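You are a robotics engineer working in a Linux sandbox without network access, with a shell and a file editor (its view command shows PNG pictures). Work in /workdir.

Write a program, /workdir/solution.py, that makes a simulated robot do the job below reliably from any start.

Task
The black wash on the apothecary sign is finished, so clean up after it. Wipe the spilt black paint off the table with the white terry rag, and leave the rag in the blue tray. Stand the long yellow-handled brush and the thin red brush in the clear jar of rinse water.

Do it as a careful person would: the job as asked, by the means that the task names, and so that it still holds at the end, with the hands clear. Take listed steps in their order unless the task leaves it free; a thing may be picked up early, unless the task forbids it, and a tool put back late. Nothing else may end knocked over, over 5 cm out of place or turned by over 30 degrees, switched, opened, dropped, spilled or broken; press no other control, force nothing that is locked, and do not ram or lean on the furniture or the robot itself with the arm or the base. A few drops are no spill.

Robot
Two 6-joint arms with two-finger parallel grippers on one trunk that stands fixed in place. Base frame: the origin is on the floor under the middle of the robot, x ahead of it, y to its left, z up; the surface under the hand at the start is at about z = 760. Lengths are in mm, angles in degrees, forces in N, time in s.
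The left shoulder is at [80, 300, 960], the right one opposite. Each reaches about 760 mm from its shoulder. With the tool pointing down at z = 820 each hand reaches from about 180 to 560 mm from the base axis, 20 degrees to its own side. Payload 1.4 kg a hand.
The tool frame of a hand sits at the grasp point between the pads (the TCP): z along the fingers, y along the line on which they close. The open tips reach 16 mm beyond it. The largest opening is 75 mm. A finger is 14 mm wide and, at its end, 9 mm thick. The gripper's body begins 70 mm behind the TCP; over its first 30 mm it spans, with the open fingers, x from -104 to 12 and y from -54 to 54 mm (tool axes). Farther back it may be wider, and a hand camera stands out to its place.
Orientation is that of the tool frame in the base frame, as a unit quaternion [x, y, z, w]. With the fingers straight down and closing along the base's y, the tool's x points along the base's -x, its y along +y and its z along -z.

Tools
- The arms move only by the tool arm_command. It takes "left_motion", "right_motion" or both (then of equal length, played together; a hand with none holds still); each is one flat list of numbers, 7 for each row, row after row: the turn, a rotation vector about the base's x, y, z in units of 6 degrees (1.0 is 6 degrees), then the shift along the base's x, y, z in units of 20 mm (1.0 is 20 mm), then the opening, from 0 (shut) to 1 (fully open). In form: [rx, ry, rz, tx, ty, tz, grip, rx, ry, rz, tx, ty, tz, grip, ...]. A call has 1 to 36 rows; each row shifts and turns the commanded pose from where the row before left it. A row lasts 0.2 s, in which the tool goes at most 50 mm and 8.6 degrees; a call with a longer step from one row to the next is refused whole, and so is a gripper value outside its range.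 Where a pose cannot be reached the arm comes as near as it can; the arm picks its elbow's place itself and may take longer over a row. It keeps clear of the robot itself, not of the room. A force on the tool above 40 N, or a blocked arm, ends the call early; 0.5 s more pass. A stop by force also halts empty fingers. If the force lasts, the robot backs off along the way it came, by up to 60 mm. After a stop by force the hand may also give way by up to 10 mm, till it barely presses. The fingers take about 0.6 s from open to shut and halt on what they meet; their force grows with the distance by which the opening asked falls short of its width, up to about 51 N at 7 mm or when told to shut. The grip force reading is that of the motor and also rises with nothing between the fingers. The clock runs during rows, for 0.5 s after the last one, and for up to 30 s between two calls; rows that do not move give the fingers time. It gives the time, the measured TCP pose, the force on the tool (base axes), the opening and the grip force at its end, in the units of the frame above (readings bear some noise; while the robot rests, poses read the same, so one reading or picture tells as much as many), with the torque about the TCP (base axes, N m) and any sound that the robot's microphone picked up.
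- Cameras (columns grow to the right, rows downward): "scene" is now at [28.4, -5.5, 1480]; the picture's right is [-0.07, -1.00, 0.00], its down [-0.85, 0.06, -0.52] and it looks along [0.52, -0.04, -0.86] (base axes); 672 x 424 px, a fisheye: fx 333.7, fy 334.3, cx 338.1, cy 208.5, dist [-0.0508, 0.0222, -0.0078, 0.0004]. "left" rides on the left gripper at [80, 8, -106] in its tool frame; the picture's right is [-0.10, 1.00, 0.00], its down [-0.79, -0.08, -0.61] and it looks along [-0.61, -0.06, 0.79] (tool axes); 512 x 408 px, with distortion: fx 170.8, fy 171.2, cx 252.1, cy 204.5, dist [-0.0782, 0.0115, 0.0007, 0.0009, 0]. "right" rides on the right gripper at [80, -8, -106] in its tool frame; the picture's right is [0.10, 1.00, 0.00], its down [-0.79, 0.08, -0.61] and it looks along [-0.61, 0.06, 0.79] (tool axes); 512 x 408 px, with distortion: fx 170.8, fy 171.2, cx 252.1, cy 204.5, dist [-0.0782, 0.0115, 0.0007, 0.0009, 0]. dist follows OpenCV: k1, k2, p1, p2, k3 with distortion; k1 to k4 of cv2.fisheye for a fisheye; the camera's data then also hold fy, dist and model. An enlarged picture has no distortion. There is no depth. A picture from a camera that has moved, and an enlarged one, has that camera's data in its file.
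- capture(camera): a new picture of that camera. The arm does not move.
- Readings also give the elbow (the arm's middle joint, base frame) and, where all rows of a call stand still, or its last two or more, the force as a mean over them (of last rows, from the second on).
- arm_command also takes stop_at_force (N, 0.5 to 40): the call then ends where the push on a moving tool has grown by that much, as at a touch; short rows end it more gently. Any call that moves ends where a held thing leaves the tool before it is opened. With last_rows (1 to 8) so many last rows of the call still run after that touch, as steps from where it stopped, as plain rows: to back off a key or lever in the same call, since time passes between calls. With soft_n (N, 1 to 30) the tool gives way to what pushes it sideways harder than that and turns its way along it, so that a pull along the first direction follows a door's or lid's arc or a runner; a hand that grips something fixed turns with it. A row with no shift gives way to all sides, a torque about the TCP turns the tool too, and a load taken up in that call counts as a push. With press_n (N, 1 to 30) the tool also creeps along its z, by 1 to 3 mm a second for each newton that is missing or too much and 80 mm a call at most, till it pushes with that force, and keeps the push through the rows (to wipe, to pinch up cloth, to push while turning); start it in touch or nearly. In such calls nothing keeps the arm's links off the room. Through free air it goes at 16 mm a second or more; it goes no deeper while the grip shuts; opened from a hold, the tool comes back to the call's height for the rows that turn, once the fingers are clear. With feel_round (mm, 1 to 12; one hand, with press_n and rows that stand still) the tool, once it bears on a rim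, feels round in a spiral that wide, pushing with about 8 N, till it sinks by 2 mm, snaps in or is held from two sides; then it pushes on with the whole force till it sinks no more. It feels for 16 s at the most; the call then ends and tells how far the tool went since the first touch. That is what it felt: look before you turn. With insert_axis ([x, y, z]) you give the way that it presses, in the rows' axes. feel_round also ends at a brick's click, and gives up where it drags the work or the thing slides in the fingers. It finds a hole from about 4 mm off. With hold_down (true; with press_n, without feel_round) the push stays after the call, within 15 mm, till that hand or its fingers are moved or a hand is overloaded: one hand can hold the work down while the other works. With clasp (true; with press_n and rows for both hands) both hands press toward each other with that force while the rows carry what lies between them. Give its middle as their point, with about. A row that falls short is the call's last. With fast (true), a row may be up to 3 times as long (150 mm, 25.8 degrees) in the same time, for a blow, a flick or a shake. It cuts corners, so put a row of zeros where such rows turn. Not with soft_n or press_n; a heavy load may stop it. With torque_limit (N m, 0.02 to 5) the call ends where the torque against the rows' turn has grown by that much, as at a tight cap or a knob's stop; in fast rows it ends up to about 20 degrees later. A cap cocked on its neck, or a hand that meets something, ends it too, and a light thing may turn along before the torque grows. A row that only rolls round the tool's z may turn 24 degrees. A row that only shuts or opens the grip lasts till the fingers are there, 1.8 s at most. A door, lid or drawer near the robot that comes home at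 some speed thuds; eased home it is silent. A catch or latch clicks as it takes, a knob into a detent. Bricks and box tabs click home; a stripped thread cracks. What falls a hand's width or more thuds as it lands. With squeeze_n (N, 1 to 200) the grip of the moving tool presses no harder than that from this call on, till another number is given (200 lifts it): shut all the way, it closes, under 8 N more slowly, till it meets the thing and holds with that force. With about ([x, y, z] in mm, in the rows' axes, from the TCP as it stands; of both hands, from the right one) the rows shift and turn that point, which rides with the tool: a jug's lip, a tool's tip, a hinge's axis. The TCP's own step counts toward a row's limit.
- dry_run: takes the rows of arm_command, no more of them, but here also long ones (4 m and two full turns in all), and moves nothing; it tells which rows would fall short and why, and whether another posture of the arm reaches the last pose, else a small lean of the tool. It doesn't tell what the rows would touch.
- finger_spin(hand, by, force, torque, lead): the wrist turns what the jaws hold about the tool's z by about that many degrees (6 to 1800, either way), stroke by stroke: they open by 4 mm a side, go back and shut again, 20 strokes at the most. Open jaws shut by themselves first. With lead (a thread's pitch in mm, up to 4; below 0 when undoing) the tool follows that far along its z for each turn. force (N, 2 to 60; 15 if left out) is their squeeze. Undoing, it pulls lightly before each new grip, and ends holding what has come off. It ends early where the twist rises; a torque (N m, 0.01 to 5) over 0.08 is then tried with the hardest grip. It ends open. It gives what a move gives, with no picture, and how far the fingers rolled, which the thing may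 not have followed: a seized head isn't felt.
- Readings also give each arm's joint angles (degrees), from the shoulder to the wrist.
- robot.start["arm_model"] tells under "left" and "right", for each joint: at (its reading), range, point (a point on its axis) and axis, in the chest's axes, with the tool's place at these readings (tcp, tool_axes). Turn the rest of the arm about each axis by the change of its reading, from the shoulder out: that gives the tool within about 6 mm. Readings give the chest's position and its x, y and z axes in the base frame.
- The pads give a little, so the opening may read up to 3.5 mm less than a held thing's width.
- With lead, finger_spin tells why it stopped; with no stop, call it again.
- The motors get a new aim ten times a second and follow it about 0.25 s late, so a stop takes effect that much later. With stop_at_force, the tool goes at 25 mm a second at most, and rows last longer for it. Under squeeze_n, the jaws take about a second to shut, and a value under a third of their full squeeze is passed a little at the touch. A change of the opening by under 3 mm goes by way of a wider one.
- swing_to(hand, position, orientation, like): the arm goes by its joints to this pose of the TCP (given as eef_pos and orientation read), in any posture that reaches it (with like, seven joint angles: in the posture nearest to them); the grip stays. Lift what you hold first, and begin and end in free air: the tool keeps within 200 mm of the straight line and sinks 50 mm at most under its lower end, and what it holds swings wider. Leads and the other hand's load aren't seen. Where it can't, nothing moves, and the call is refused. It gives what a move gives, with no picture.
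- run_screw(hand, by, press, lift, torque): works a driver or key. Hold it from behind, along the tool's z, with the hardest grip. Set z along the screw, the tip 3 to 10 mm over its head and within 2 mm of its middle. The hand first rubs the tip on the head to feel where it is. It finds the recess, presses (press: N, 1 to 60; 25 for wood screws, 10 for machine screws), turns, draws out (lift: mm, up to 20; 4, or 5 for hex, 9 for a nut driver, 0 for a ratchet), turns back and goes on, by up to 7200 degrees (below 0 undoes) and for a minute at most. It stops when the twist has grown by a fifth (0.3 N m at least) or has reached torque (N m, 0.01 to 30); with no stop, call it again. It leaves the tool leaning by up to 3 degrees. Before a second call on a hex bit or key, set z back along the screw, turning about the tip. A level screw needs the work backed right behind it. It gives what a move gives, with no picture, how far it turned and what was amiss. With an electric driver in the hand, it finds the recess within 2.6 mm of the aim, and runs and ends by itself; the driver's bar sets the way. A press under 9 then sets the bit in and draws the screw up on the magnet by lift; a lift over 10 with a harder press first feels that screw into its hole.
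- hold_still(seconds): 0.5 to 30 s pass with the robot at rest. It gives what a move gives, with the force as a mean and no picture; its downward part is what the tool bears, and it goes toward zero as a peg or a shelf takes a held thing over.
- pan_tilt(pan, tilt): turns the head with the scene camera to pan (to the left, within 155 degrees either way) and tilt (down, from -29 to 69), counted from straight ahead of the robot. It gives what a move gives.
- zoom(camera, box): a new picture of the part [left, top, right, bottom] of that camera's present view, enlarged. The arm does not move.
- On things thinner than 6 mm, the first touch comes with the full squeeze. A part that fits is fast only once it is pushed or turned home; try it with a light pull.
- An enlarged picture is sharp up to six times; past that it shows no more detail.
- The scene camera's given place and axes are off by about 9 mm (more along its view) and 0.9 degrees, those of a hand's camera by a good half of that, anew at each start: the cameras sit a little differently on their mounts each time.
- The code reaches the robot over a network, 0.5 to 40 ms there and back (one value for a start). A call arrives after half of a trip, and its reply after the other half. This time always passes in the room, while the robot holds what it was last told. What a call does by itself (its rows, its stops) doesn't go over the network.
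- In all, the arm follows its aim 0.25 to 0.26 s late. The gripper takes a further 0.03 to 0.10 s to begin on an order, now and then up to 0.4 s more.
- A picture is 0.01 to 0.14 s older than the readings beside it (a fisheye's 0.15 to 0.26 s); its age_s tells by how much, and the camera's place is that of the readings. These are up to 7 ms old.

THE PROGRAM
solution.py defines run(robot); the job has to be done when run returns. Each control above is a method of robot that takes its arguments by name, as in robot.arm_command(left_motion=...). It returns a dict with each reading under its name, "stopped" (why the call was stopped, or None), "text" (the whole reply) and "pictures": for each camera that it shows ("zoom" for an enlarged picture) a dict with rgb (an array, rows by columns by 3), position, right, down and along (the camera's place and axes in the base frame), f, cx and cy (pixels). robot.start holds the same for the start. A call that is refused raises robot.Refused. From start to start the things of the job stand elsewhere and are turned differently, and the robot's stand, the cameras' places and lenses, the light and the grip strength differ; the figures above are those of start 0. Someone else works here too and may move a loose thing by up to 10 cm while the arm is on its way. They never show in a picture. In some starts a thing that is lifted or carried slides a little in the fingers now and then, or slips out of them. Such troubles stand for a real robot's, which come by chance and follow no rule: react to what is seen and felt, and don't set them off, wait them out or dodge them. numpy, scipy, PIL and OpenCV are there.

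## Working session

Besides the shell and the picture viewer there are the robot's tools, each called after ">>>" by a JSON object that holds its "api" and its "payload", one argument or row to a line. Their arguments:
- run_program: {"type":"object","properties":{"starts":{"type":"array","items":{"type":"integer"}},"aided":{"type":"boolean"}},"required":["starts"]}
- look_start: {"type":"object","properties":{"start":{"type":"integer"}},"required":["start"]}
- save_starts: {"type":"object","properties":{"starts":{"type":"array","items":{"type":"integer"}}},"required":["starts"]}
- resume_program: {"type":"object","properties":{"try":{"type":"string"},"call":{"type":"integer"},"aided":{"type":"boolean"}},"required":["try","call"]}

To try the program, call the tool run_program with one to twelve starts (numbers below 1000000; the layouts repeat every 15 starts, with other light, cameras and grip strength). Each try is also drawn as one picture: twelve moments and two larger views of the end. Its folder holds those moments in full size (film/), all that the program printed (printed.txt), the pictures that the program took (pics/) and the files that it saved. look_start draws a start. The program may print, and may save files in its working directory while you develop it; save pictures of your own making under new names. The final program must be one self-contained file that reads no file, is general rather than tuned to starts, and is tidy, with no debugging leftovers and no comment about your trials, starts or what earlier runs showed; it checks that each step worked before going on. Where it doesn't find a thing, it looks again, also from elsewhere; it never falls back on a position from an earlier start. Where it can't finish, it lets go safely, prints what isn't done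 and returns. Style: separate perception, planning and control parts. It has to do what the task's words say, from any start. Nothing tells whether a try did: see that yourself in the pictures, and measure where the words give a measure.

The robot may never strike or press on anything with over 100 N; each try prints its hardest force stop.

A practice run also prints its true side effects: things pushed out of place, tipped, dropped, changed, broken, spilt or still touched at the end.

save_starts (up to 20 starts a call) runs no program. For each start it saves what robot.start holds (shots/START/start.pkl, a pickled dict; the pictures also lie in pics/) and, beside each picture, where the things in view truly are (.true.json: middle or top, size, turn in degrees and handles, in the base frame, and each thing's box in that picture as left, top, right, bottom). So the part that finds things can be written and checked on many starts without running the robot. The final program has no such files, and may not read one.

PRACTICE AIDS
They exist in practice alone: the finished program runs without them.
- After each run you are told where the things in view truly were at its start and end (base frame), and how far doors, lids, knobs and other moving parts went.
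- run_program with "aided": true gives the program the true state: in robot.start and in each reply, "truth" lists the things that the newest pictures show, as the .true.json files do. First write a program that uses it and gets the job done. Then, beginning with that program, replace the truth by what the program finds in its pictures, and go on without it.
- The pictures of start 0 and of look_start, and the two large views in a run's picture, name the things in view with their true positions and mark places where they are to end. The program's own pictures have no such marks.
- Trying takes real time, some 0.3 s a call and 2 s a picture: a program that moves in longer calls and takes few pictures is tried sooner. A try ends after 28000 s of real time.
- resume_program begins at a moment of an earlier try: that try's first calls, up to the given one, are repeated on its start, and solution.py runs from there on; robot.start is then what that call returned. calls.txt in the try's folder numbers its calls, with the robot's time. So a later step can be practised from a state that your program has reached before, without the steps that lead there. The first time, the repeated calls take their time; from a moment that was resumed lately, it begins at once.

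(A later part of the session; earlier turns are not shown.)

View /workdir/runs/011_start13/film.png

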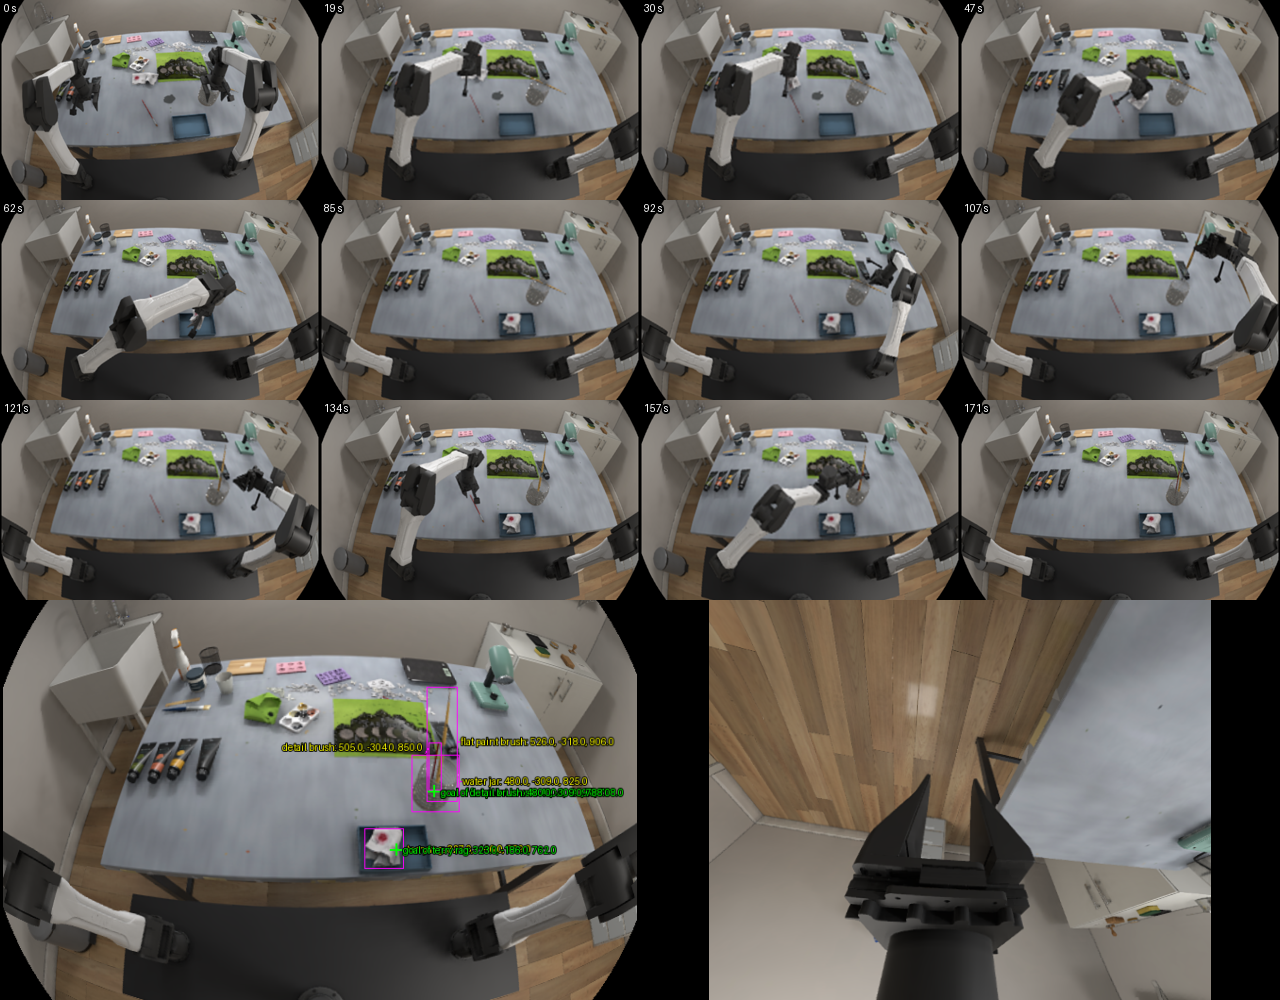

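```bash
cd /workdir; sed -n '/== take_rag/,/== take_brush/p' runs/011_start7/log.txt | cut -c1-200; sed -n '/== take_rag/,/== take_brush/p' runs/011_start13/log.txt | cut -c1-220
```

```text
== take_rag
    plan_pinch -> Move(left cost 0.38 p [648.5  83.6 778.8] q [-22.2  73.4  38.9  32.3  11.5 -15.6])
    plan_pinch -> NO_MOVE
== approach Move(left cost 0.38 p [648.5  83.6 778.8] q [-22.2  73.4  38.9  32.3  11.5 -15.6]) 66.0
    plan_route -> array(2, 6)
  #9 t=19 left travel at [581.3  87.7 872.2] tipz 859.4 lag [-1.   0.8  5.6] [-0.3  0.1 -0.2] w 65.8 F [-1.6, 0.0, 0.5]
== expect_unmoved rag jar
  #10 capture {'camera': 'scene'}
    has_moved -> False
    has_moved -> False
  #11 t=21 left glide at [648.2  80.5 814.4] tipz 801.8 lag [-0.3 -3.1  5.6] [-0.2 -0.8  0.3] w 65.8 F [-12.2, 4.8, 1.3]
     truth terry rag {'centre': [657.0, 81.0, 769.0], 'corners': [[702.0, 158.0, 766.0], [621.0, 160.0, 764.0], [601.0, 23.0, 764.0], [674.0, -6.0, 779.0]], 'top_z': 790.0}
     truth terry rag {'centre': [657.0, 82.0, 768.0], 'corners': [[707.0, 159.0, 766.0], [626.0, 167.0, 764.0], [602.0, 11.0, 765.0], [680.0, -7.0, 779.0]], 'top_z': 784.0}
     truth terry rag {'centre': [657.0, 82.0, 768.0], 'corners': [[707.0, 159.0, 766.0], [626.0, 167.0, 764.0], [602.0, 10.0, 765.0], [680.0, -7.0, 779.0]], 'top_z': 785.0}
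  #14 t=24 left lower at [650.1  82.2 799. ] tipz 786.3 lag [ 0.9 -3.4 11.2] [ 0.1 -1.   0.2] w 65.8 F [-1.9, -0.9, 1.5]
     truth terry rag {'centre': [657.0, 82.0, 767.0], 'corners': [[708.0, 159.0, 766.0], [627.0, 168.0, 764.0], [603.0, 9.0, 765.0], [680.0, -7.0, 779.0]], 'top_z': 784.0}
  #15 t=26 left set_opening at [649.5  82.5 793.7] tipz 780.9 lag [ 0.3 -3.1  5.9] [-0.1 -0.4  0.1] w 0.0 F [-6.2, 2.0, 1.2]
     truth terry rag {'centre': [651.0, 84.0, 766.0], 'corners': [[702.0, 161.0, 766.0], [622.0, 172.0, 764.0], [598.0, 10.0, 765.0], [677.0, -5.0, 777.0]], 'top_z': 783.0}
  #16 t=28 left glide at [582.7  88.6 860.5] tipz 847.5 lag [ 0.4  1.7 -6.1] [ 0.3  1.2 -0.4] w 0.0 F [8.1, -3.8, 0.2]
!! setback in take_rag the fingers missed the rag
== take_brush yellow brush
== take_rag
    plan_pinch -> Move(left cost 0.45 p [639.3  41.7 778.3] q [-26.8  73.6  39.7  29.3  15.4 -19.1])
    plan_pinch -> Move(right cost 1.67 p [627.3  38.  777.7] q [32.3 79.7 29.4 28.6 -8.3  8.9])
== approach Move(left cost 0.45 p [639.3  41.7 778.3] q [-26.8  73.6  39.7  29.3  15.4 -19.1]) 66.0
    plan_route -> array(2, 6)
  #9 t=19 left travel at [567.1  44.8 863.9] tipz 851.6 lag [-1.6  0.2  1.4] [-0.   0.4 -0.6] w 65.8 F [-4.8, 3.0, 0.5]
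== expect_unmoved rag jar
  #10 capture {'camera': 'scene'}
    has_moved -> False
    has_moved -> False
  #11 t=21 left glide at [639.   39.1 813.7] tipz 801.6 lag [-0.3 -2.6  5.4] [-0.3 -0.7  0.2] w 65.8 F [-10.9, 4.5, -0.9]
     truth terry rag {'centre': [657.0, 31.0, 769.0], 'corners': [[702.0, 108.0, 766.0], [621.0, 109.0, 764.0], [601.0, -25.0, 764.0], [674.0, -56.0, 779.0]], 'top_z': 791.0}
     truth terry rag {'centre': [659.0, 33.0, 767.0], 'corners': [[710.0, 109.0, 766.0], [629.0, 119.0, 764.0], [604.0, -40.0, 765.0], [682.0, -57.0, 778.0]], 'top_z': 784.0}
     truth terry rag {'centre': [659.0, 33.0, 767.0], 'corners': [[710.0, 109.0, 766.0], [629.0, 119.0, 764.0], [604.0, -40.0, 764.0], [682.0, -57.0, 778.0]], 'top_z': 784.0}
     truth terry rag {'centre': [660.0, 32.0, 766.0], 'corners': [[713.0, 108.0, 766.0], [632.0, 120.0, 764.0], [606.0, -41.0, 765.0], [684.0, -58.0, 778.0]], 'top_z': 784.0}
     truth terry rag {'centre': [662.0, 32.0, 766.0], 'corners': [[714.0, 108.0, 766.0], [633.0, 119.0, 764.0], [607.0, -42.0, 765.0], [685.0, -58.0, 779.0]], 'top_z': 785.0}
  #16 t=25 left lower at [643.7  39.4 785.7] tipz 773.7 lag [ 6.  -5.  12.4] [-1.  -2.2  0.1] w 65.8 F [4.9, -3.5, 2.7]
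     truth terry rag {'centre': [657.0, 35.0, 769.0], 'corners': [[696.0, 101.0, 763.0], [626.0, 85.0, 773.0], [596.0, -3.0, 766.0], [664.0, -44.0, 774.0]], 'top_z': 788.0}
  #17 t=28 left set_opening at [643.7  39.8 786.4] tipz 774.4 lag [ 6.  -4.6 13.1] [-1.  -2.   0.1] w 7.1 F [-3.2, 0.8, 1.7]
     truth terry rag {'centre': [580.0, 46.0, 814.0], 'corners': [[628.0, 83.0, 800.0], [558.0, 80.0, 797.0], [519.0, 29.0, 807.0], [573.0, -6.0, 766.0]], 'top_z': 852.0}
  #18 t=30 left glide at [566.9  44.9 855.4] tipz 842.9 lag [-1.8  0.3 -7.1] [ 0.1  1.2 -0.5] w 7.1 F [7.7, -4.6, -1.0]
== wipe left
    plan_wipe -> [Move(left cost 0.42 p [490.5 -83.5 783.6] q [-40.   60.9  60.5  28.1 -10.5  17.2]), array(12, 3)]
== approach Move(left cost 0.42 p [490.5 -83.5 783.6] q [-40.   60.9  60.5  28.1 -10.5  17.2])
    plan_route -> array(3, 6)
     truth terry rag {'centre': [478.0, -44.0, 840.0], 'corners': [[531.0, -62.0, 821.0], [469.0, 9.0, 794.0], [424.0, -9.0, 841.0], [501.0, -91.0, 859.0]], 'top_z': 882.0}
  #19 t=34 left travel at [472.2 -41.7 883.5] tipz 870.0 lag [2.9 5.  2.1] [-0.3 -0.4  1.9] w 6.5 F [-3.0, 2.9, -0.2]
== expect_unmoved jar tray
  #20 capture {'camera': 'scene'}
     truth terry rag {'centre': [478.0, -44.0, 840.0], 'corners': [[531.0, -62.0, 821.0], [468.0, 9.0, 793.0], [425.0, -8.0, 841.0], [500.0, -91.0, 859.0]], 'top_z': 882.0}
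    has_moved -> False
    has_moved -> False
     truth terry rag {'centre': [498.0, -75.0, 781.0], 'corners': [[562.0, -95.0, 768.0], [495.0, -11.0, 765.0], [434.0, -69.0, 768.0], [515.0, -129.0, 789.0]], 'top_z': 815.0}
  #21 t=35 left glide at [492.9 -79.  817.4] tipz 803.8 lag [2.4 4.5 3.8] [0.  0.1 1. ] w 6.5 F [-6.3, 6.0, 0.6]
     truth terry rag {'centre': [499.0, -77.0, 778.0], 'corners': [[564.0, -96.0, 768.0], [495.0, -11.0, 766.0], [434.0, -69.0, 768.0], [515.0, -131.0, 783.0]], 'top_z': 810.0}
     truth terry rag {'centre': [500.0, -78.0, 776.0], 'corners': [[566.0, -98.0, 768.0], [496.0, -12.0, 768.0], [434.0, -68.0, 769.0], [515.0, -132.0, 779.0]], 'top_z': 807.0}
     truth terry rag {'centre': [500.0, -78.0, 773.0], 'corners': [[567.0, -99.0, 762.0], [496.0, -12.0, 768.0], [434.0, -68.0, 769.0], [516.0, -133.0, 775.0]], 'top_z': 800.0}
     truth terry rag {'centre': [500.0, -78.0, 770.0], 'corners': [[568.0, -99.0, 763.0], [496.0, -12.0, 768.0], [434.0, -68.0, 769.0], [516.0, -132.0, 773.0]], 'top_z': 792.0}
     truth terry rag {'centre': [501.0, -79.0, 770.0], 'corners': [[569.0, -99.0, 762.0], [496.0, -12.0, 768.0], [435.0, -68.0, 769.0], [517.0, -133.0, 769.0]], 'top_z': 792.0}
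  #26 t=39 left lower at [493.3 -85.7 793.7] tipz 780.2 lag [ 8.3  0.2 15.1] [-0.7 -1.2  1.4] w 6.5 F [1.4, -0.7, 2.5]
     truth terry rag {'centre': [479.0, -109.0, 769.0], 'corners': [[550.0, -123.0, 764.0], [469.0, -43.0, 766.0], [410.0, -104.0, 768.0], [499.0, -160.0, 769.0]], 'top_z': 792.0}
     truth terry rag {'centre': [489.0, -90.0, 769.0], 'corners': [[560.0, -106.0, 763.0], [475.0, -25.0, 765.0], [418.0, -86.0, 768.0], [508.0, -141.0, 766.0]], 'top_z': 790.0}
  #28 t=54 left glide at [485.8 -92.2 791. ] tipz 777.6 lag [ 0.8 -6.3 12.4] [-1.2 -0.8  0.7] w 6.5 F [-8.2, 4.2, 0.8]
     truth terry rag {'centre': [477.0, -53.0, 832.0], 'corners': [[529.0, -73.0, 813.0], [483.0, 2.0, 789.0], [428.0, -10.0, 836.0], [496.0, -103.0, 849.0]], 'top_z': 874.0}
  #29 t=56 left glide at [471.5 -50.3 876.2] tipz 862.6 lag [ 2.2 -3.6 -5.2] [0.2 0.1 0.8] w 6.5 F [6.6, -6.1, -0.1]
    plan_wait -> [-28.   37.2  68.   36.7 -10.7  17.8]
    plan_route -> array(2, 6)
     truth terry rag {'centre': [539.0, 19.0, 893.0], 'corners': [[594.0, 5.0, 878.0], [535.0, 72.0, 847.0], [486.0, 57.0, 891.0], [564.0, -26.0, 915.0]], 'top_z': 933.0}
  #30 t=58 left travel at [531.   25.  936.3] tipz 923.7 lag [ -3.4  -2.8 -13.1] [ 0.7  1.3 -0.7] w 6.5 F [-0.6, -0.4, -1.3]
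  #31 zoom {'camera': 'scene', 'box': [327, 158, 418, 249]}
     truth terry rag {'centre': [539.0, 19.0, 893.0], 'corners': [[594.0, 6.0, 878.0], [537.0, 72.0, 848.0], [486.0, 56.0, 891.0], [564.0, -26.0, 915.0]], 'top_z': 933.0}
    find_residue -> None
== stow_rag left
    plan_stow -> Move(left cost 2.11 p [ 315.5 -177.4  796.5] q [-64.   59.8  57.   43.9  16.3 -38.7])
== approach Move(left cost 2.11 p [ 315.5 -177.4  796.5] q [-64.   59.8  57.   43.9  16.3 -38.7])
    plan_route -> array(3, 6)
     truth terry rag {'centre': [323.0, -174.0, 860.0], 'corners': [[373.0, -161.0, 836.0], [288.0, -126.0, 823.0], [258.0, -168.0, 869.0], [368.0, -204.0, 874.0]], 'top_z': 906.0}
  #32 t=62 left travel at [ 315.3 -178.3  907.3] tipz 892.8 lag [-0.2 -0.9  5.8] [-0.4  0.2 -1.5] w 6.5 F [2.3, -3.2, 1.3]
== expect_unmoved jar tray
  #33 capture {'camera': 'scene'}
     truth terry rag {'centre': [323.0, -174.0, 860.0], 'corners': [[373.0, -161.0, 836.0], [288.0, -126.0, 823.0], [258.0, -167.0, 869.0], [368.0, -204.0, 874.0]], 'top_z': 906.0}
    has_moved -> False
    has_moved -> False
     truth terry rag {'centre': [323.0, -174.0, 860.0], 'corners': [[373.0, -161.0, 836.0], [288.0, -125.0, 823.0], [259.0, -165.0, 869.0], [368.0, -204.0, 874.0]], 'top_z': 906.0}
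  #34 t=63 left glide at [ 315.7 -178.   907.1] tipz 892.6 lag [ 0.2 -0.6  5.6] [-0.4  0.2 -1.5] w 6.5 F [0.1, 1.1, 0.9]
     truth terry rag {'centre': [323.0, -171.0, 800.0], 'corners': [[372.0, -159.0, 774.0], [303.0, -113.0, 770.0], [259.0, -162.0, 807.0], [364.0, -203.0, 808.0]], 'top_z': 844.0}
  #35 t=65 left glide at [ 314.6 -177.9  845.5] tipz 830.9 lag [-0.9 -0.5 -1. ] [ 0.3  0.6 -1.3] w 6.5 F [1.4, -4.3, 1.5]
     truth terry rag {'centre': [325.0, -170.0, 793.0], 'corners': [[376.0, -155.0, 769.0], [304.0, -113.0, 767.0], [262.0, -153.0, 797.0], [365.0, -201.0, 802.0]], 'top_z': 835.0}
     truth terry rag {'centre': [326.0, -170.0, 790.0], 'corners': [[379.0, -152.0, 768.0], [304.0, -113.0, 767.0], [282.0, -198.0, 768.0], [371.0, -200.0, 801.0]], 'top_z': 830.0}
     truth terry rag {'centre': [326.0, -170.0, 787.0], 'corners': [[379.0, -151.0, 768.0], [304.0, -113.0, 767.0], [282.0, -198.0, 768.0], [371.0, -201.0, 799.0]], 'top_z': 826.0}
     truth terry rag {'centre': [327.0, -170.0, 785.0], 'corners': [[376.0, -147.0, 772.0], [304.0, -113.0, 767.0], [282.0, -198.0, 768.0], [372.0, -202.0, 797.0]], 'top_z': 823.0}
     truth terry rag {'centre': [328.0, -170.0, 783.0], 'corners': [[378.0, -147.0, 774.0], [304.0, -113.0, 767.0], [282.0, -198.0, 768.0], [372.0, -204.0, 793.0]], 'top_z': 818.0}
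     truth terry rag {'centre': [328.0, -168.0, 779.0], 'corners': [[379.0, -147.0, 774.0], [304.0, -112.0, 767.0], [282.0, -198.0, 768.0], [368.0, -205.0, 791.0]], 'top_z': 810.0}
     truth terry rag {'centre': [328.0, -169.0, 778.0], 'corners': [[379.0, -147.0, 774.0], [304.0, -112.0, 767.0], [282.0, -198.0, 769.0], [368.0, -206.0, 789.0]], 'top_z': 806.0}
     truth terry rag {'centre': [328.0, -169.0, 776.0], 'corners': [[379.0, -147.0, 774.0], [304.0, -112.0, 768.0], [283.0, -198.0, 769.0], [366.0, -207.0, 788.0]], 'top_z': 801.0}
     truth terry rag {'centre': [328.0, -169.0, 775.0], 'corners': [[379.0, -147.0, 774.0], [305.0, -112.0, 768.0], [283.0, -198.0, 769.0], [366.0, -207.0, 787.0]], 'top_z': 798.0}
     truth terry rag {'centre': [328.0, -170.0, 775.0], 'corners': [[379.0, -147.0, 774.0], [305.0, -113.0, 768.0], [283.0, -198.0, 769.0], [366.0, -208.0, 787.0]], 'top_z': 798.0}
     truth sorting tray {'centre': [323.0, -186.0, 772.0], 'yaw': 89.0, 'tilt': 0, 'foot_top_z': [760.0, 785.0]}
  #45 t=72 left lower at [ 317.2 -180.2  797.9] tipz 783.5 lag [ 4.1 -8.3 21.4] [-1.9 -1.1 -0.8] w 6.5 F [-0.3, 1.4, 4.1]
     truth terry rag {'centre': [329.0, -167.0, 777.0], 'corners': [[378.0, -139.0, 784.0], [278.0, -131.0, 775.0], [283.0, -199.0, 768.0], [364.0, -206.0, 790.0]], 'top_z': 801.0}
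  #46 t=74 left set_opening at [ 317.8 -181.1  801.7] tipz 787.3 lag [ 4.7 -9.2 25.2] [-1.9 -1.4 -1.9] w 35.9 F [-0.8, 2.2, -0.1]
     truth terry rag {'centre': [327.0, -166.0, 779.0], 'corners': [[378.0, -142.0, 779.0], [278.0, -128.0, 773.0], [283.0, -199.0, 768.0], [362.0, -206.0, 792.0]], 'top_z': 808.0}
  #47 t=77 left glide at [ 318.8 -178.2  909.1] tipz 894.7 lag [ 3.3 -0.8  7.6] [-0.7 -0.5  0.1] w 35.9 F [2.6, -6.3, 2.4]
== survey
== clear_view
    plan_route -> array(2, 6)
  #48 t=85 left travel at [ 88.2 605.2 947. ] tipz 931.1 lag [ 1.5 -0.1 -1.5] [-0.2  0.4 -0. ] w 35.9 F [1.0, 3.9, 0.7]
  #49 capture {'camera': 'scene'}
  #50 zoom {'camera': 'scene', 'box': [102, 91, 366, 355]}
  #51 zoom {'camera': 'scene', 'box': [309, 91, 573, 355]}
    jar_guesses -> [[ 477. -300.  760.], [ 699. -288.  760.], [ 576. -363.  760.]]
== locate_jar [[ 477. -300.  760.], [ 699. -288.  760.], [ 576. -363.  760.]]
  #52 zoom {'camera': 'scene', 'box': [403, 140, 512, 249]}
    fit_jar -> [ 477. -300.  760.]
    find_standing_brush yellow brush -> None
    find_standing_brush red brush -> None
    find_tray -> [[ 321.  -180.8  760. ], [0. 1. 0.]]
    find_rag -> Patch([751.8  86.1 760. ] az 73 n 2353)
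    find_lying_brush yellow brush -> Stick(tip [ 659.7 -239.6  767. ] dir [47.5 88.   0. ] az 62 scale 0.98 match 0.97)
    find_lying_brush red brush -> Stick(tip [336.1 -14.3 763. ] dir [-91.3 -40.7  -0. ] az -156 scale 1.0 match 0.99)
  #53 zoom {'camera': 'scene', 'box': [355, 203, 476, 324]}
== take_brush yellow brush
```

```bash
cd /workdir && wc -l parts/*.py dbg/*.py && cat parts/p0_head.py parts/p1_geometry.py parts/p2a_pictures.py
```

```text
   16 parts/p0_head.py
  160 parts/p1_geometry.py
  161 parts/p2a_pictures.py
  253 parts/p2b_finders.py
  100 parts/p2c_checks.py
  273 parts/p3_planning.py
  160 parts/p4_control.py
  167 parts/p5_job.py
   71 dbg/log.py
   11 dbg/x1.py
   18 dbg/x2.py
 1390 total
"""Clean up after the black wash: wipe the spill with the rag, leave the rag in the tray,
and stand both brushes, bristles down, in the jar of rinse water.

The parts are geometry, perception, planning, control and the job that ties them together.
Lengths are in mm and angles in degrees, in the robot's base frame.
"""
from collections import namedtuple
from dataclasses import dataclass
from itertools import product

import cv2
import numpy as np
from scipy import ndimage
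from scipy.optimize import least_squares
from scipy.spatial.transform import Rotation

# ======================================================================================
# Geometry: the things of the job, the arms' kinematics and the robot's shape
# ======================================================================================

TABLE_Z = 760.0
UP = np.array([0.0, 0.0, 1.0])

JAR_RADIUS, JAR_RIM_RADIUS, JAR_HEIGHT, JAR_FLOOR = 53.0, 47.0, 130.0, 5.0
TRAY_HALF, TRAY_HEIGHT = np.array([90.0, 60.0]), 25.0

HANDS = ("left", "right")
SIDE = {"left": 1.0, "right": -1.0}
UPPER_ARM, FOREARM, FOREARM_BEND = 264.0, 252.24, 13.76
SHOULDER_OFFSET, WRIST_LINK, TOOL_LENGTH, TOOL_OFFSET = 20.0, 74.0, 166.3, 44.0
FINGER_TIP, FULL_OPENING = 16.0, 75.0
# Base, shoulder, elbow, wrist pitch, wrist yaw and roll; clear of the stretched and the folded-over poses.
JOINT_LOW = np.array([-140.0, -60.0, 20.0, -86.0, -80.0, -116.0])
JOINT_HIGH = np.array([140.0, 110.0, 168.0, 86.0, 80.0, 116.0])

Pose = namedtuple("Pose", "p R")


def unit(v):
    v = np.asarray(v, float)
    return v / np.maximum(np.linalg.norm(v, axis=-1, keepdims=True), 1e-12)


def dot(a, b):
    return np.sum(a * b, axis=-1)


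def heading(degrees):
    """The level unit vector at that azimuth."""
    a = np.radians(degrees)
    return np.stack([np.cos(a), np.sin(a), np.zeros_like(a)], -1)


def azimuth(v):
    return np.degrees(np.arctan2(v[..., 1], v[..., 0]))


def turn(axis, degrees):
    """Rotation matrices about the axes by the angles."""
    return Rotation.from_rotvec(unit(axis) * np.radians(degrees)[..., None]).as_matrix()


def rotation_vector(R):
    return np.degrees(Rotation.from_matrix(R).as_rotvec())


def apply(R, v):
    return np.einsum("...ij,...j->...i", R, v)


def on_table(xy, height=0.0):
    return np.array([xy[0], xy[1], TABLE_Z + height])


def shifted(pose, shift):
    return Pose(pose.p + shift, pose.R)


def combinations(*choices):
    """One array for each list of choices, which together run through all their combinations."""
    return [np.array(column, float) for column in zip(*product(*choices))]


def segment_distance(points, a, b):
    along = np.clip(dot(points - a, b - a) / max(dot(b - a, b - a), 1e-9), 0, 1)
    return np.linalg.norm(points - a - along[..., None] * (b - a), axis=-1)


def arm_base(hand):
    return np.array([60.0, 300.0 * SIDE[hand], 960.0])


def arm_chain(hand, q):
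    """The tool's pose, the joints' places from shoulder to wrist, and the wrist's yaw axis."""
    q = np.asarray(q, float)
    out, across = heading(q[..., 0]), heading(q[..., 0] + 90)

    def in_plane(degrees):
        a = np.radians(degrees)[..., None]
        return out * np.sin(a) + UP * np.cos(a)

    shoulder = arm_base(hand) + SHOULDER_OFFSET * out
    elbow = shoulder + UPPER_ARM * in_plane(q[..., 1])
    pitch = elbow + FOREARM * in_plane(q[..., 1] + q[..., 2] - FOREARM_BEND)
    link = in_plane(q[..., 1:4].sum(-1))
    wrist = pitch + WRIST_LINK * link
    yaw, roll = np.radians(q[..., 4:5]), np.radians(q[..., 5:6])
    z = link * np.cos(yaw) + across * np.sin(yaw)
    y0 = across * np.cos(yaw) - link * np.sin(yaw)
    x0 = np.cross(y0, z)
    x = x0 * np.cos(roll) + y0 * np.sin(roll)
    pose = Pose(wrist + TOOL_LENGTH * z + TOOL_OFFSET * x, np.stack([x, np.cross(z, x), z], -1))
    return pose, (shoulder, elbow, pitch, wrist), x0


def forward(hand, q):
    return arm_chain(hand, q)[0]


def inverse(hand, pose, stretch=False):
    """Joint angles for the poses; NaN where out of reach, unless the arm is to stretch toward them."""
    x, z = pose.R[..., 0], pose.R[..., 2]
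    wrist = pose.p - TOOL_LENGTH * z - TOOL_OFFSET * x - arm_base(hand)
    base = azimuth(wrist)
    out, across = heading(base), heading(base + 90)
    yaw = np.arcsin(np.clip(dot(z, across), -1, 1))
    total = np.arctan2(dot(z, out), z[..., 2] + 0 * base) % (2 * np.pi)
    link = out * np.sin(total)[..., None] + UP * np.cos(total)[..., None]
    y0 = across * np.cos(yaw)[..., None] - link * np.sin(yaw)[..., None]
    roll = np.arctan2(dot(x, y0), dot(x, np.cross(y0, z)))
    a = dot(wrist, out) - SHOULDER_OFFSET - WRIST_LINK * np.sin(total)
    b = wrist[..., 2] - WRIST_LINK * np.cos(total)
    c = (a * a + b * b - UPPER_ARM ** 2 - FOREARM ** 2) / (2 * UPPER_ARM * FOREARM)
    bend = np.arccos(np.clip(c, -1, 1))
    if not stretch:
        bend = np.where(np.abs(c) <= 1, bend, np.nan)
    shoulder = np.arctan2(a, b) - np.arctan2(FOREARM * np.sin(bend), UPPER_ARM + FOREARM * np.cos(bend))
    elbow = bend + np.radians(FOREARM_BEND)
    return np.degrees(np.stack([np.radians(base), shoulder, elbow, total - shoulder - elbow, yaw, roll], -1))


def joint_margin(q):
    """Degrees left to the nearest joint limit; far below zero where out of reach."""
    return np.nan_to_num(np.minimum(q - JOINT_LOW, JOINT_HIGH - q), nan=-99.0).min(-1)


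FINGER_BALLS = 8


def hand_balls(hand, opening):
    """Balls (x, y, z, radius) in the tool frame that cover the hand; the fingers come first."""
    half = opening / 2
    finger = [(0, half + 3, 9, 7), (-7, half + 4, -6, 13), (-13, half + 5, -27, 20), (-42, half + 5, -40, 22)]
    body = [(x, y, -72, 25) for x in (-10, -48, -84) for y in (-32, 32)]
    camera = [(80, 8 * SIDE[hand], -113, 20), (48, 8 * SIDE[hand], -118, 11), (22, 8 * SIDE[hand], -118, 11)]
    motor = [(-44, 0, -115, 33), (-44, 0, -166, 42)]
    return np.array([(x, s * y, z, r) for x, y, z, r in finger for s in (1, -1)] + body + camera + motor, float)


def place_balls(pose, balls):
    return pose.p[..., None, :] + np.einsum("...ij,kj->...ki", pose.R, balls[:, :3]), balls[:, 3]


def arm_balls(hand, q, opening, load=None):
    """Centres and radii of balls that cover the hand, the arm and, last, the load (tool-frame balls)."""
    pose, (shoulder, elbow, pitch, wrist), yaw_axis = arm_chain(hand, q)
    links = [(wrist - 62 * yaw_axis, 42.0), (0.5 * (wrist + pitch) - 40 * yaw_axis, 40.0)]
    links += [(pitch + t * (elbow - pitch), 46.0 + 14 * t) for t in np.linspace(0, 1, 7)]
    links += [(elbow + t * (shoulder - elbow), 52.0) for t in np.linspace(0.2, 1, 5)]
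    parts = [place_balls(pose, hand_balls(hand, opening)),
             (np.stack([centre for centre, _ in links], -2), np.array([radius for _, radius in links]))]
    if load is not None:
        parts.append(place_balls(pose, load))
    return np.concatenate([c for c, _ in parts], -2), np.concatenate([r for _, r in parts])


# ======================================================================================
# Perception: pictures, and flat charts of them, in colours relative to the bare table
# ======================================================================================

def ramp(value, low, high):
    """0 at low, 1 at high, straight in between."""
    return np.clip((value - low) / (high - low), 0, 1)


def blur(image, sigma):
    return cv2.GaussianBlur(np.asarray(image, np.float32), (0, 0), sigma)


def disc(radius):
    n = 2 * int(round(radius)) + 1
    return cv2.getStructuringElement(cv2.MORPH_ELLIPSE, (n, n))


class Camera:
    """A camera's place and lens."""

    def __init__(self, data):
        self.eye = np.array(data["position"], float)
        self.axes = np.array([data["right"], data["down"], data["along"]], float)
        self.focal = np.array([data["f"], data.get("fy", data["f"])], float)
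        self.centre = np.array([data["cx"], data["cy"]], float)
        self.fisheye = data.get("model") == "fisheye"
        self.dist = np.array(data.get("dist", np.zeros(5)), float)
        self.size = np.array(data["rgb"].shape[1::-1])

    def depth(self, points):
        return (points - self.eye) @ self.axes[2]

    def project(self, points):
        local = (points - self.eye) @ self.axes.T
        xy = local[..., :2] / np.maximum(local[..., 2:], 1e-3)
        r2 = np.maximum(dot(xy, xy), 1e-12)[..., None]
        if self.fisheye:
            angle = np.arctan(np.sqrt(r2))
            xy = xy * angle * np.polyval(np.r_[self.dist[::-1], 1], angle ** 2) / np.sqrt(r2)
        elif self.dist.any():
            k1, k2, p1, p2, k3 = self.dist
            r2, (x, y) = np.minimum(r2, 9.0), np.moveaxis(np.clip(xy, -3, 3), -1, 0)
            skew = np.stack([2 * p1 * x * y + 2 * p2 * x * x, 2 * p2 * x * y + 2 * p1 * y * y], -1) + r2 * [p2, p1]
            xy = xy * np.polyval([k3, k2, k1, 1], r2) + skew
        return np.clip(xy * self.focal + self.centre, -5000, 5000)


class Picture(Camera):
    """A picture as shade, redness and blueness against the bare table (all logarithmic).

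    seen is False where the robot hides the view; hide() and hide_balls() mark such parts.
    """

    def __init__(self, data):
        super().__init__(data)
        self.rgb = data["rgb"]
        self.seen = np.ones(self.rgb.shape[:2], np.uint8)
        self.colour = None

    def hide(self, corners, border):
        outline = cv2.convexHull(self.project(corners).astype(np.int32))
        cv2.fillConvexPoly(self.seen, outline, 0)
        cv2.polylines(self.seen, [outline], True, 0, 2 * border)

    def hide_balls(self, centres, radii):
        for centre, radius in zip(centres, radii):
            if self.depth(centre) > 2 * radius:
                side = unit(np.cross(centre - self.eye, self.axes[1]))
                ring = heading(np.arange(0, 360, 30.0))[:, :2] @ [side, np.cross(side, unit(centre - self.eye))]
                self.hide(centre + radius * ring, 1)

    def table_colour(self):
        """The bare table's colour at each pixel: a smooth surface through the plain, cool grey parts."""
        height, width = self.seen.shape
        small = cv2.resize(self.rgb, (width // 6, height // 6), interpolation=cv2.INTER_AREA)
        log = np.log(small.astype(np.float32) + 4)
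        rough = cv2.morphologyEx(log[..., 1], cv2.MORPH_GRADIENT, disc(1))
        seen = cv2.resize(self.seen, log.shape[1::-1], interpolation=cv2.INTER_NEAREST) > 0
        red, blue = log[..., 0] - log[..., 1], log[..., 2] - log[..., 1]
        plain = seen & (rough < 0.06) & (small[..., 1] > 60) & (small[..., 1] < 250) & (np.abs(red + 0.04) < 0.14)
        plain &= (blue - red > -0.05) & (blue - red < 0.4)
        if plain.sum() < 40:
            return np.full(self.rgb.shape, 150.0, np.float32)
        v, u = np.meshgrid(*[np.linspace(-1, 1, n) for n in plain.shape], indexing="ij")
        terms = np.stack([np.ones_like(u), u, v, u * u, u * v, v * v, u ** 3, u * u * v, u * v * v, v ** 3], -1)
        stiffness = np.diag([0, 2, 2, 3, 3, 3, 6, 6, 6, 6]) * 1e-3
        A, values = terms[plain], log[plain]
        weights = np.zeros((A.shape[1], 3))
        weights[0] = np.median(values, axis=0)
        for tolerance in (3.0, 2.0, 1.5, 1.0, 1.0, 1.0):
            off = values - A @ weights
            miss = (off[:, 1] / 0.07) ** 2 + ((off[:, 2] - off[:, 0]) / 0.025) ** 2
            w = 1 / (1 + miss / tolerance ** 2) ** 2
            w /= w.sum()
            weights = np.linalg.solve(A.T @ (A * w[:, None]) + stiffness, A.T @ (values * w[:, None]))
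        return np.exp(cv2.resize((terms @ weights).astype(np.float32), (width, height))) - 4

    def relative_colour(self):
        if self.colour is None:
            log = np.log((self.rgb.astype(np.float32) / self.table_colour() + 0.1) / 1.1)
            self.colour = np.stack([log.mean(-1), log[..., 0] - log[..., 1], log[..., 2] - log[..., 1]], -1)
        return self.colour

    def sample(self, points):
        """Colour and visibility on a grid of points in space."""
        uv = self.project(points).astype(np.float32)
        colour = cv2.remap(self.relative_colour(), uv, None, cv2.INTER_LINEAR, borderMode=cv2.BORDER_REPLICATE)
        return colour, (cv2.remap(self.seen, uv, None, cv2.INTER_NEAREST) > 0) & (self.depth(points) > 1)


class Chart:
    """What the pictures show of a rectangle in space; rows run along the first axis, columns along the second."""

    def __init__(self, pictures, middle, half, step, axes=((1, 0, 0), (0, 1, 0))):
        self.pictures, self.step, self.axes = pictures, step, np.array(axes, float)
        half = np.broadcast_to(np.asarray(half, float), 2)
        self.corner = np.asarray(middle, float) - half @ self.axes
        self.points = self.place(np.moveaxis(np.indices((2 * half / step).astype(int) + 1), 0, -1))
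        colour, self.seen = np.zeros(self.points.shape, np.float32), np.zeros(self.points.shape[:2], bool)
        for picture in pictures:
            values, seen = picture.sample(self.points)
            colour[seen & ~self.seen] = values[seen & ~self.seen]
            self.seen |= seen
        self.shade, self.red, self.blue = (np.ascontiguousarray(colour[..., i]) for i in range(3))
        self.warmth = self.red - self.blue

    def place(self, cells):
        return self.corner + (np.asarray(cells) * self.step) @ self.axes

    def cell(self, points):
        return (points - self.corner) @ self.axes.T / self.step

    def read(self, image, points):
        cells = np.moveaxis(self.cell(points), -1, 0)
        return ndimage.map_coordinates(np.asarray(image, np.float32), cells, order=1, mode="nearest")

    def near(self, points, mm):
        marked = np.zeros(self.seen.shape, bool)
        cells = np.round(self.cell(np.reshape(points, (-1, 3)))).astype(int)
        marked[tuple(cells[((cells >= 0) & (cells < marked.shape)).all(1)].T)] = True
        return marked.any() & (ndimage.distance_transform_edt(~marked) * self.step <= mm)

    def smooth(self, image, mm):
        return blur(image, mm / self.step)

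    def morph(self, image, operation, mm):
        return cv2.morphologyEx(np.asarray(image, np.float32), operation, disc(mm / self.step))

    def patches(self, mask, least_area):
        """The mask's connected parts that cover at least so many square millimetres."""
        labels, count = ndimage.label(mask)
        areas = np.bincount(labels.ravel(), minlength=count + 1) * self.step ** 2
        return [labels == i for i in range(1, count + 1) if areas[i] >= least_area]

    def bare(self):
        """Where the table shows, lit or in soft shadow."""
        shade, warmth, red = (self.smooth(c, 1.5) for c in (self.shade, self.warmth, self.red))
        return self.seen & (shade > -0.42) & (shade < 0.2) & (np.abs(warmth) < 0.085) & (np.abs(red) < 0.07)
```

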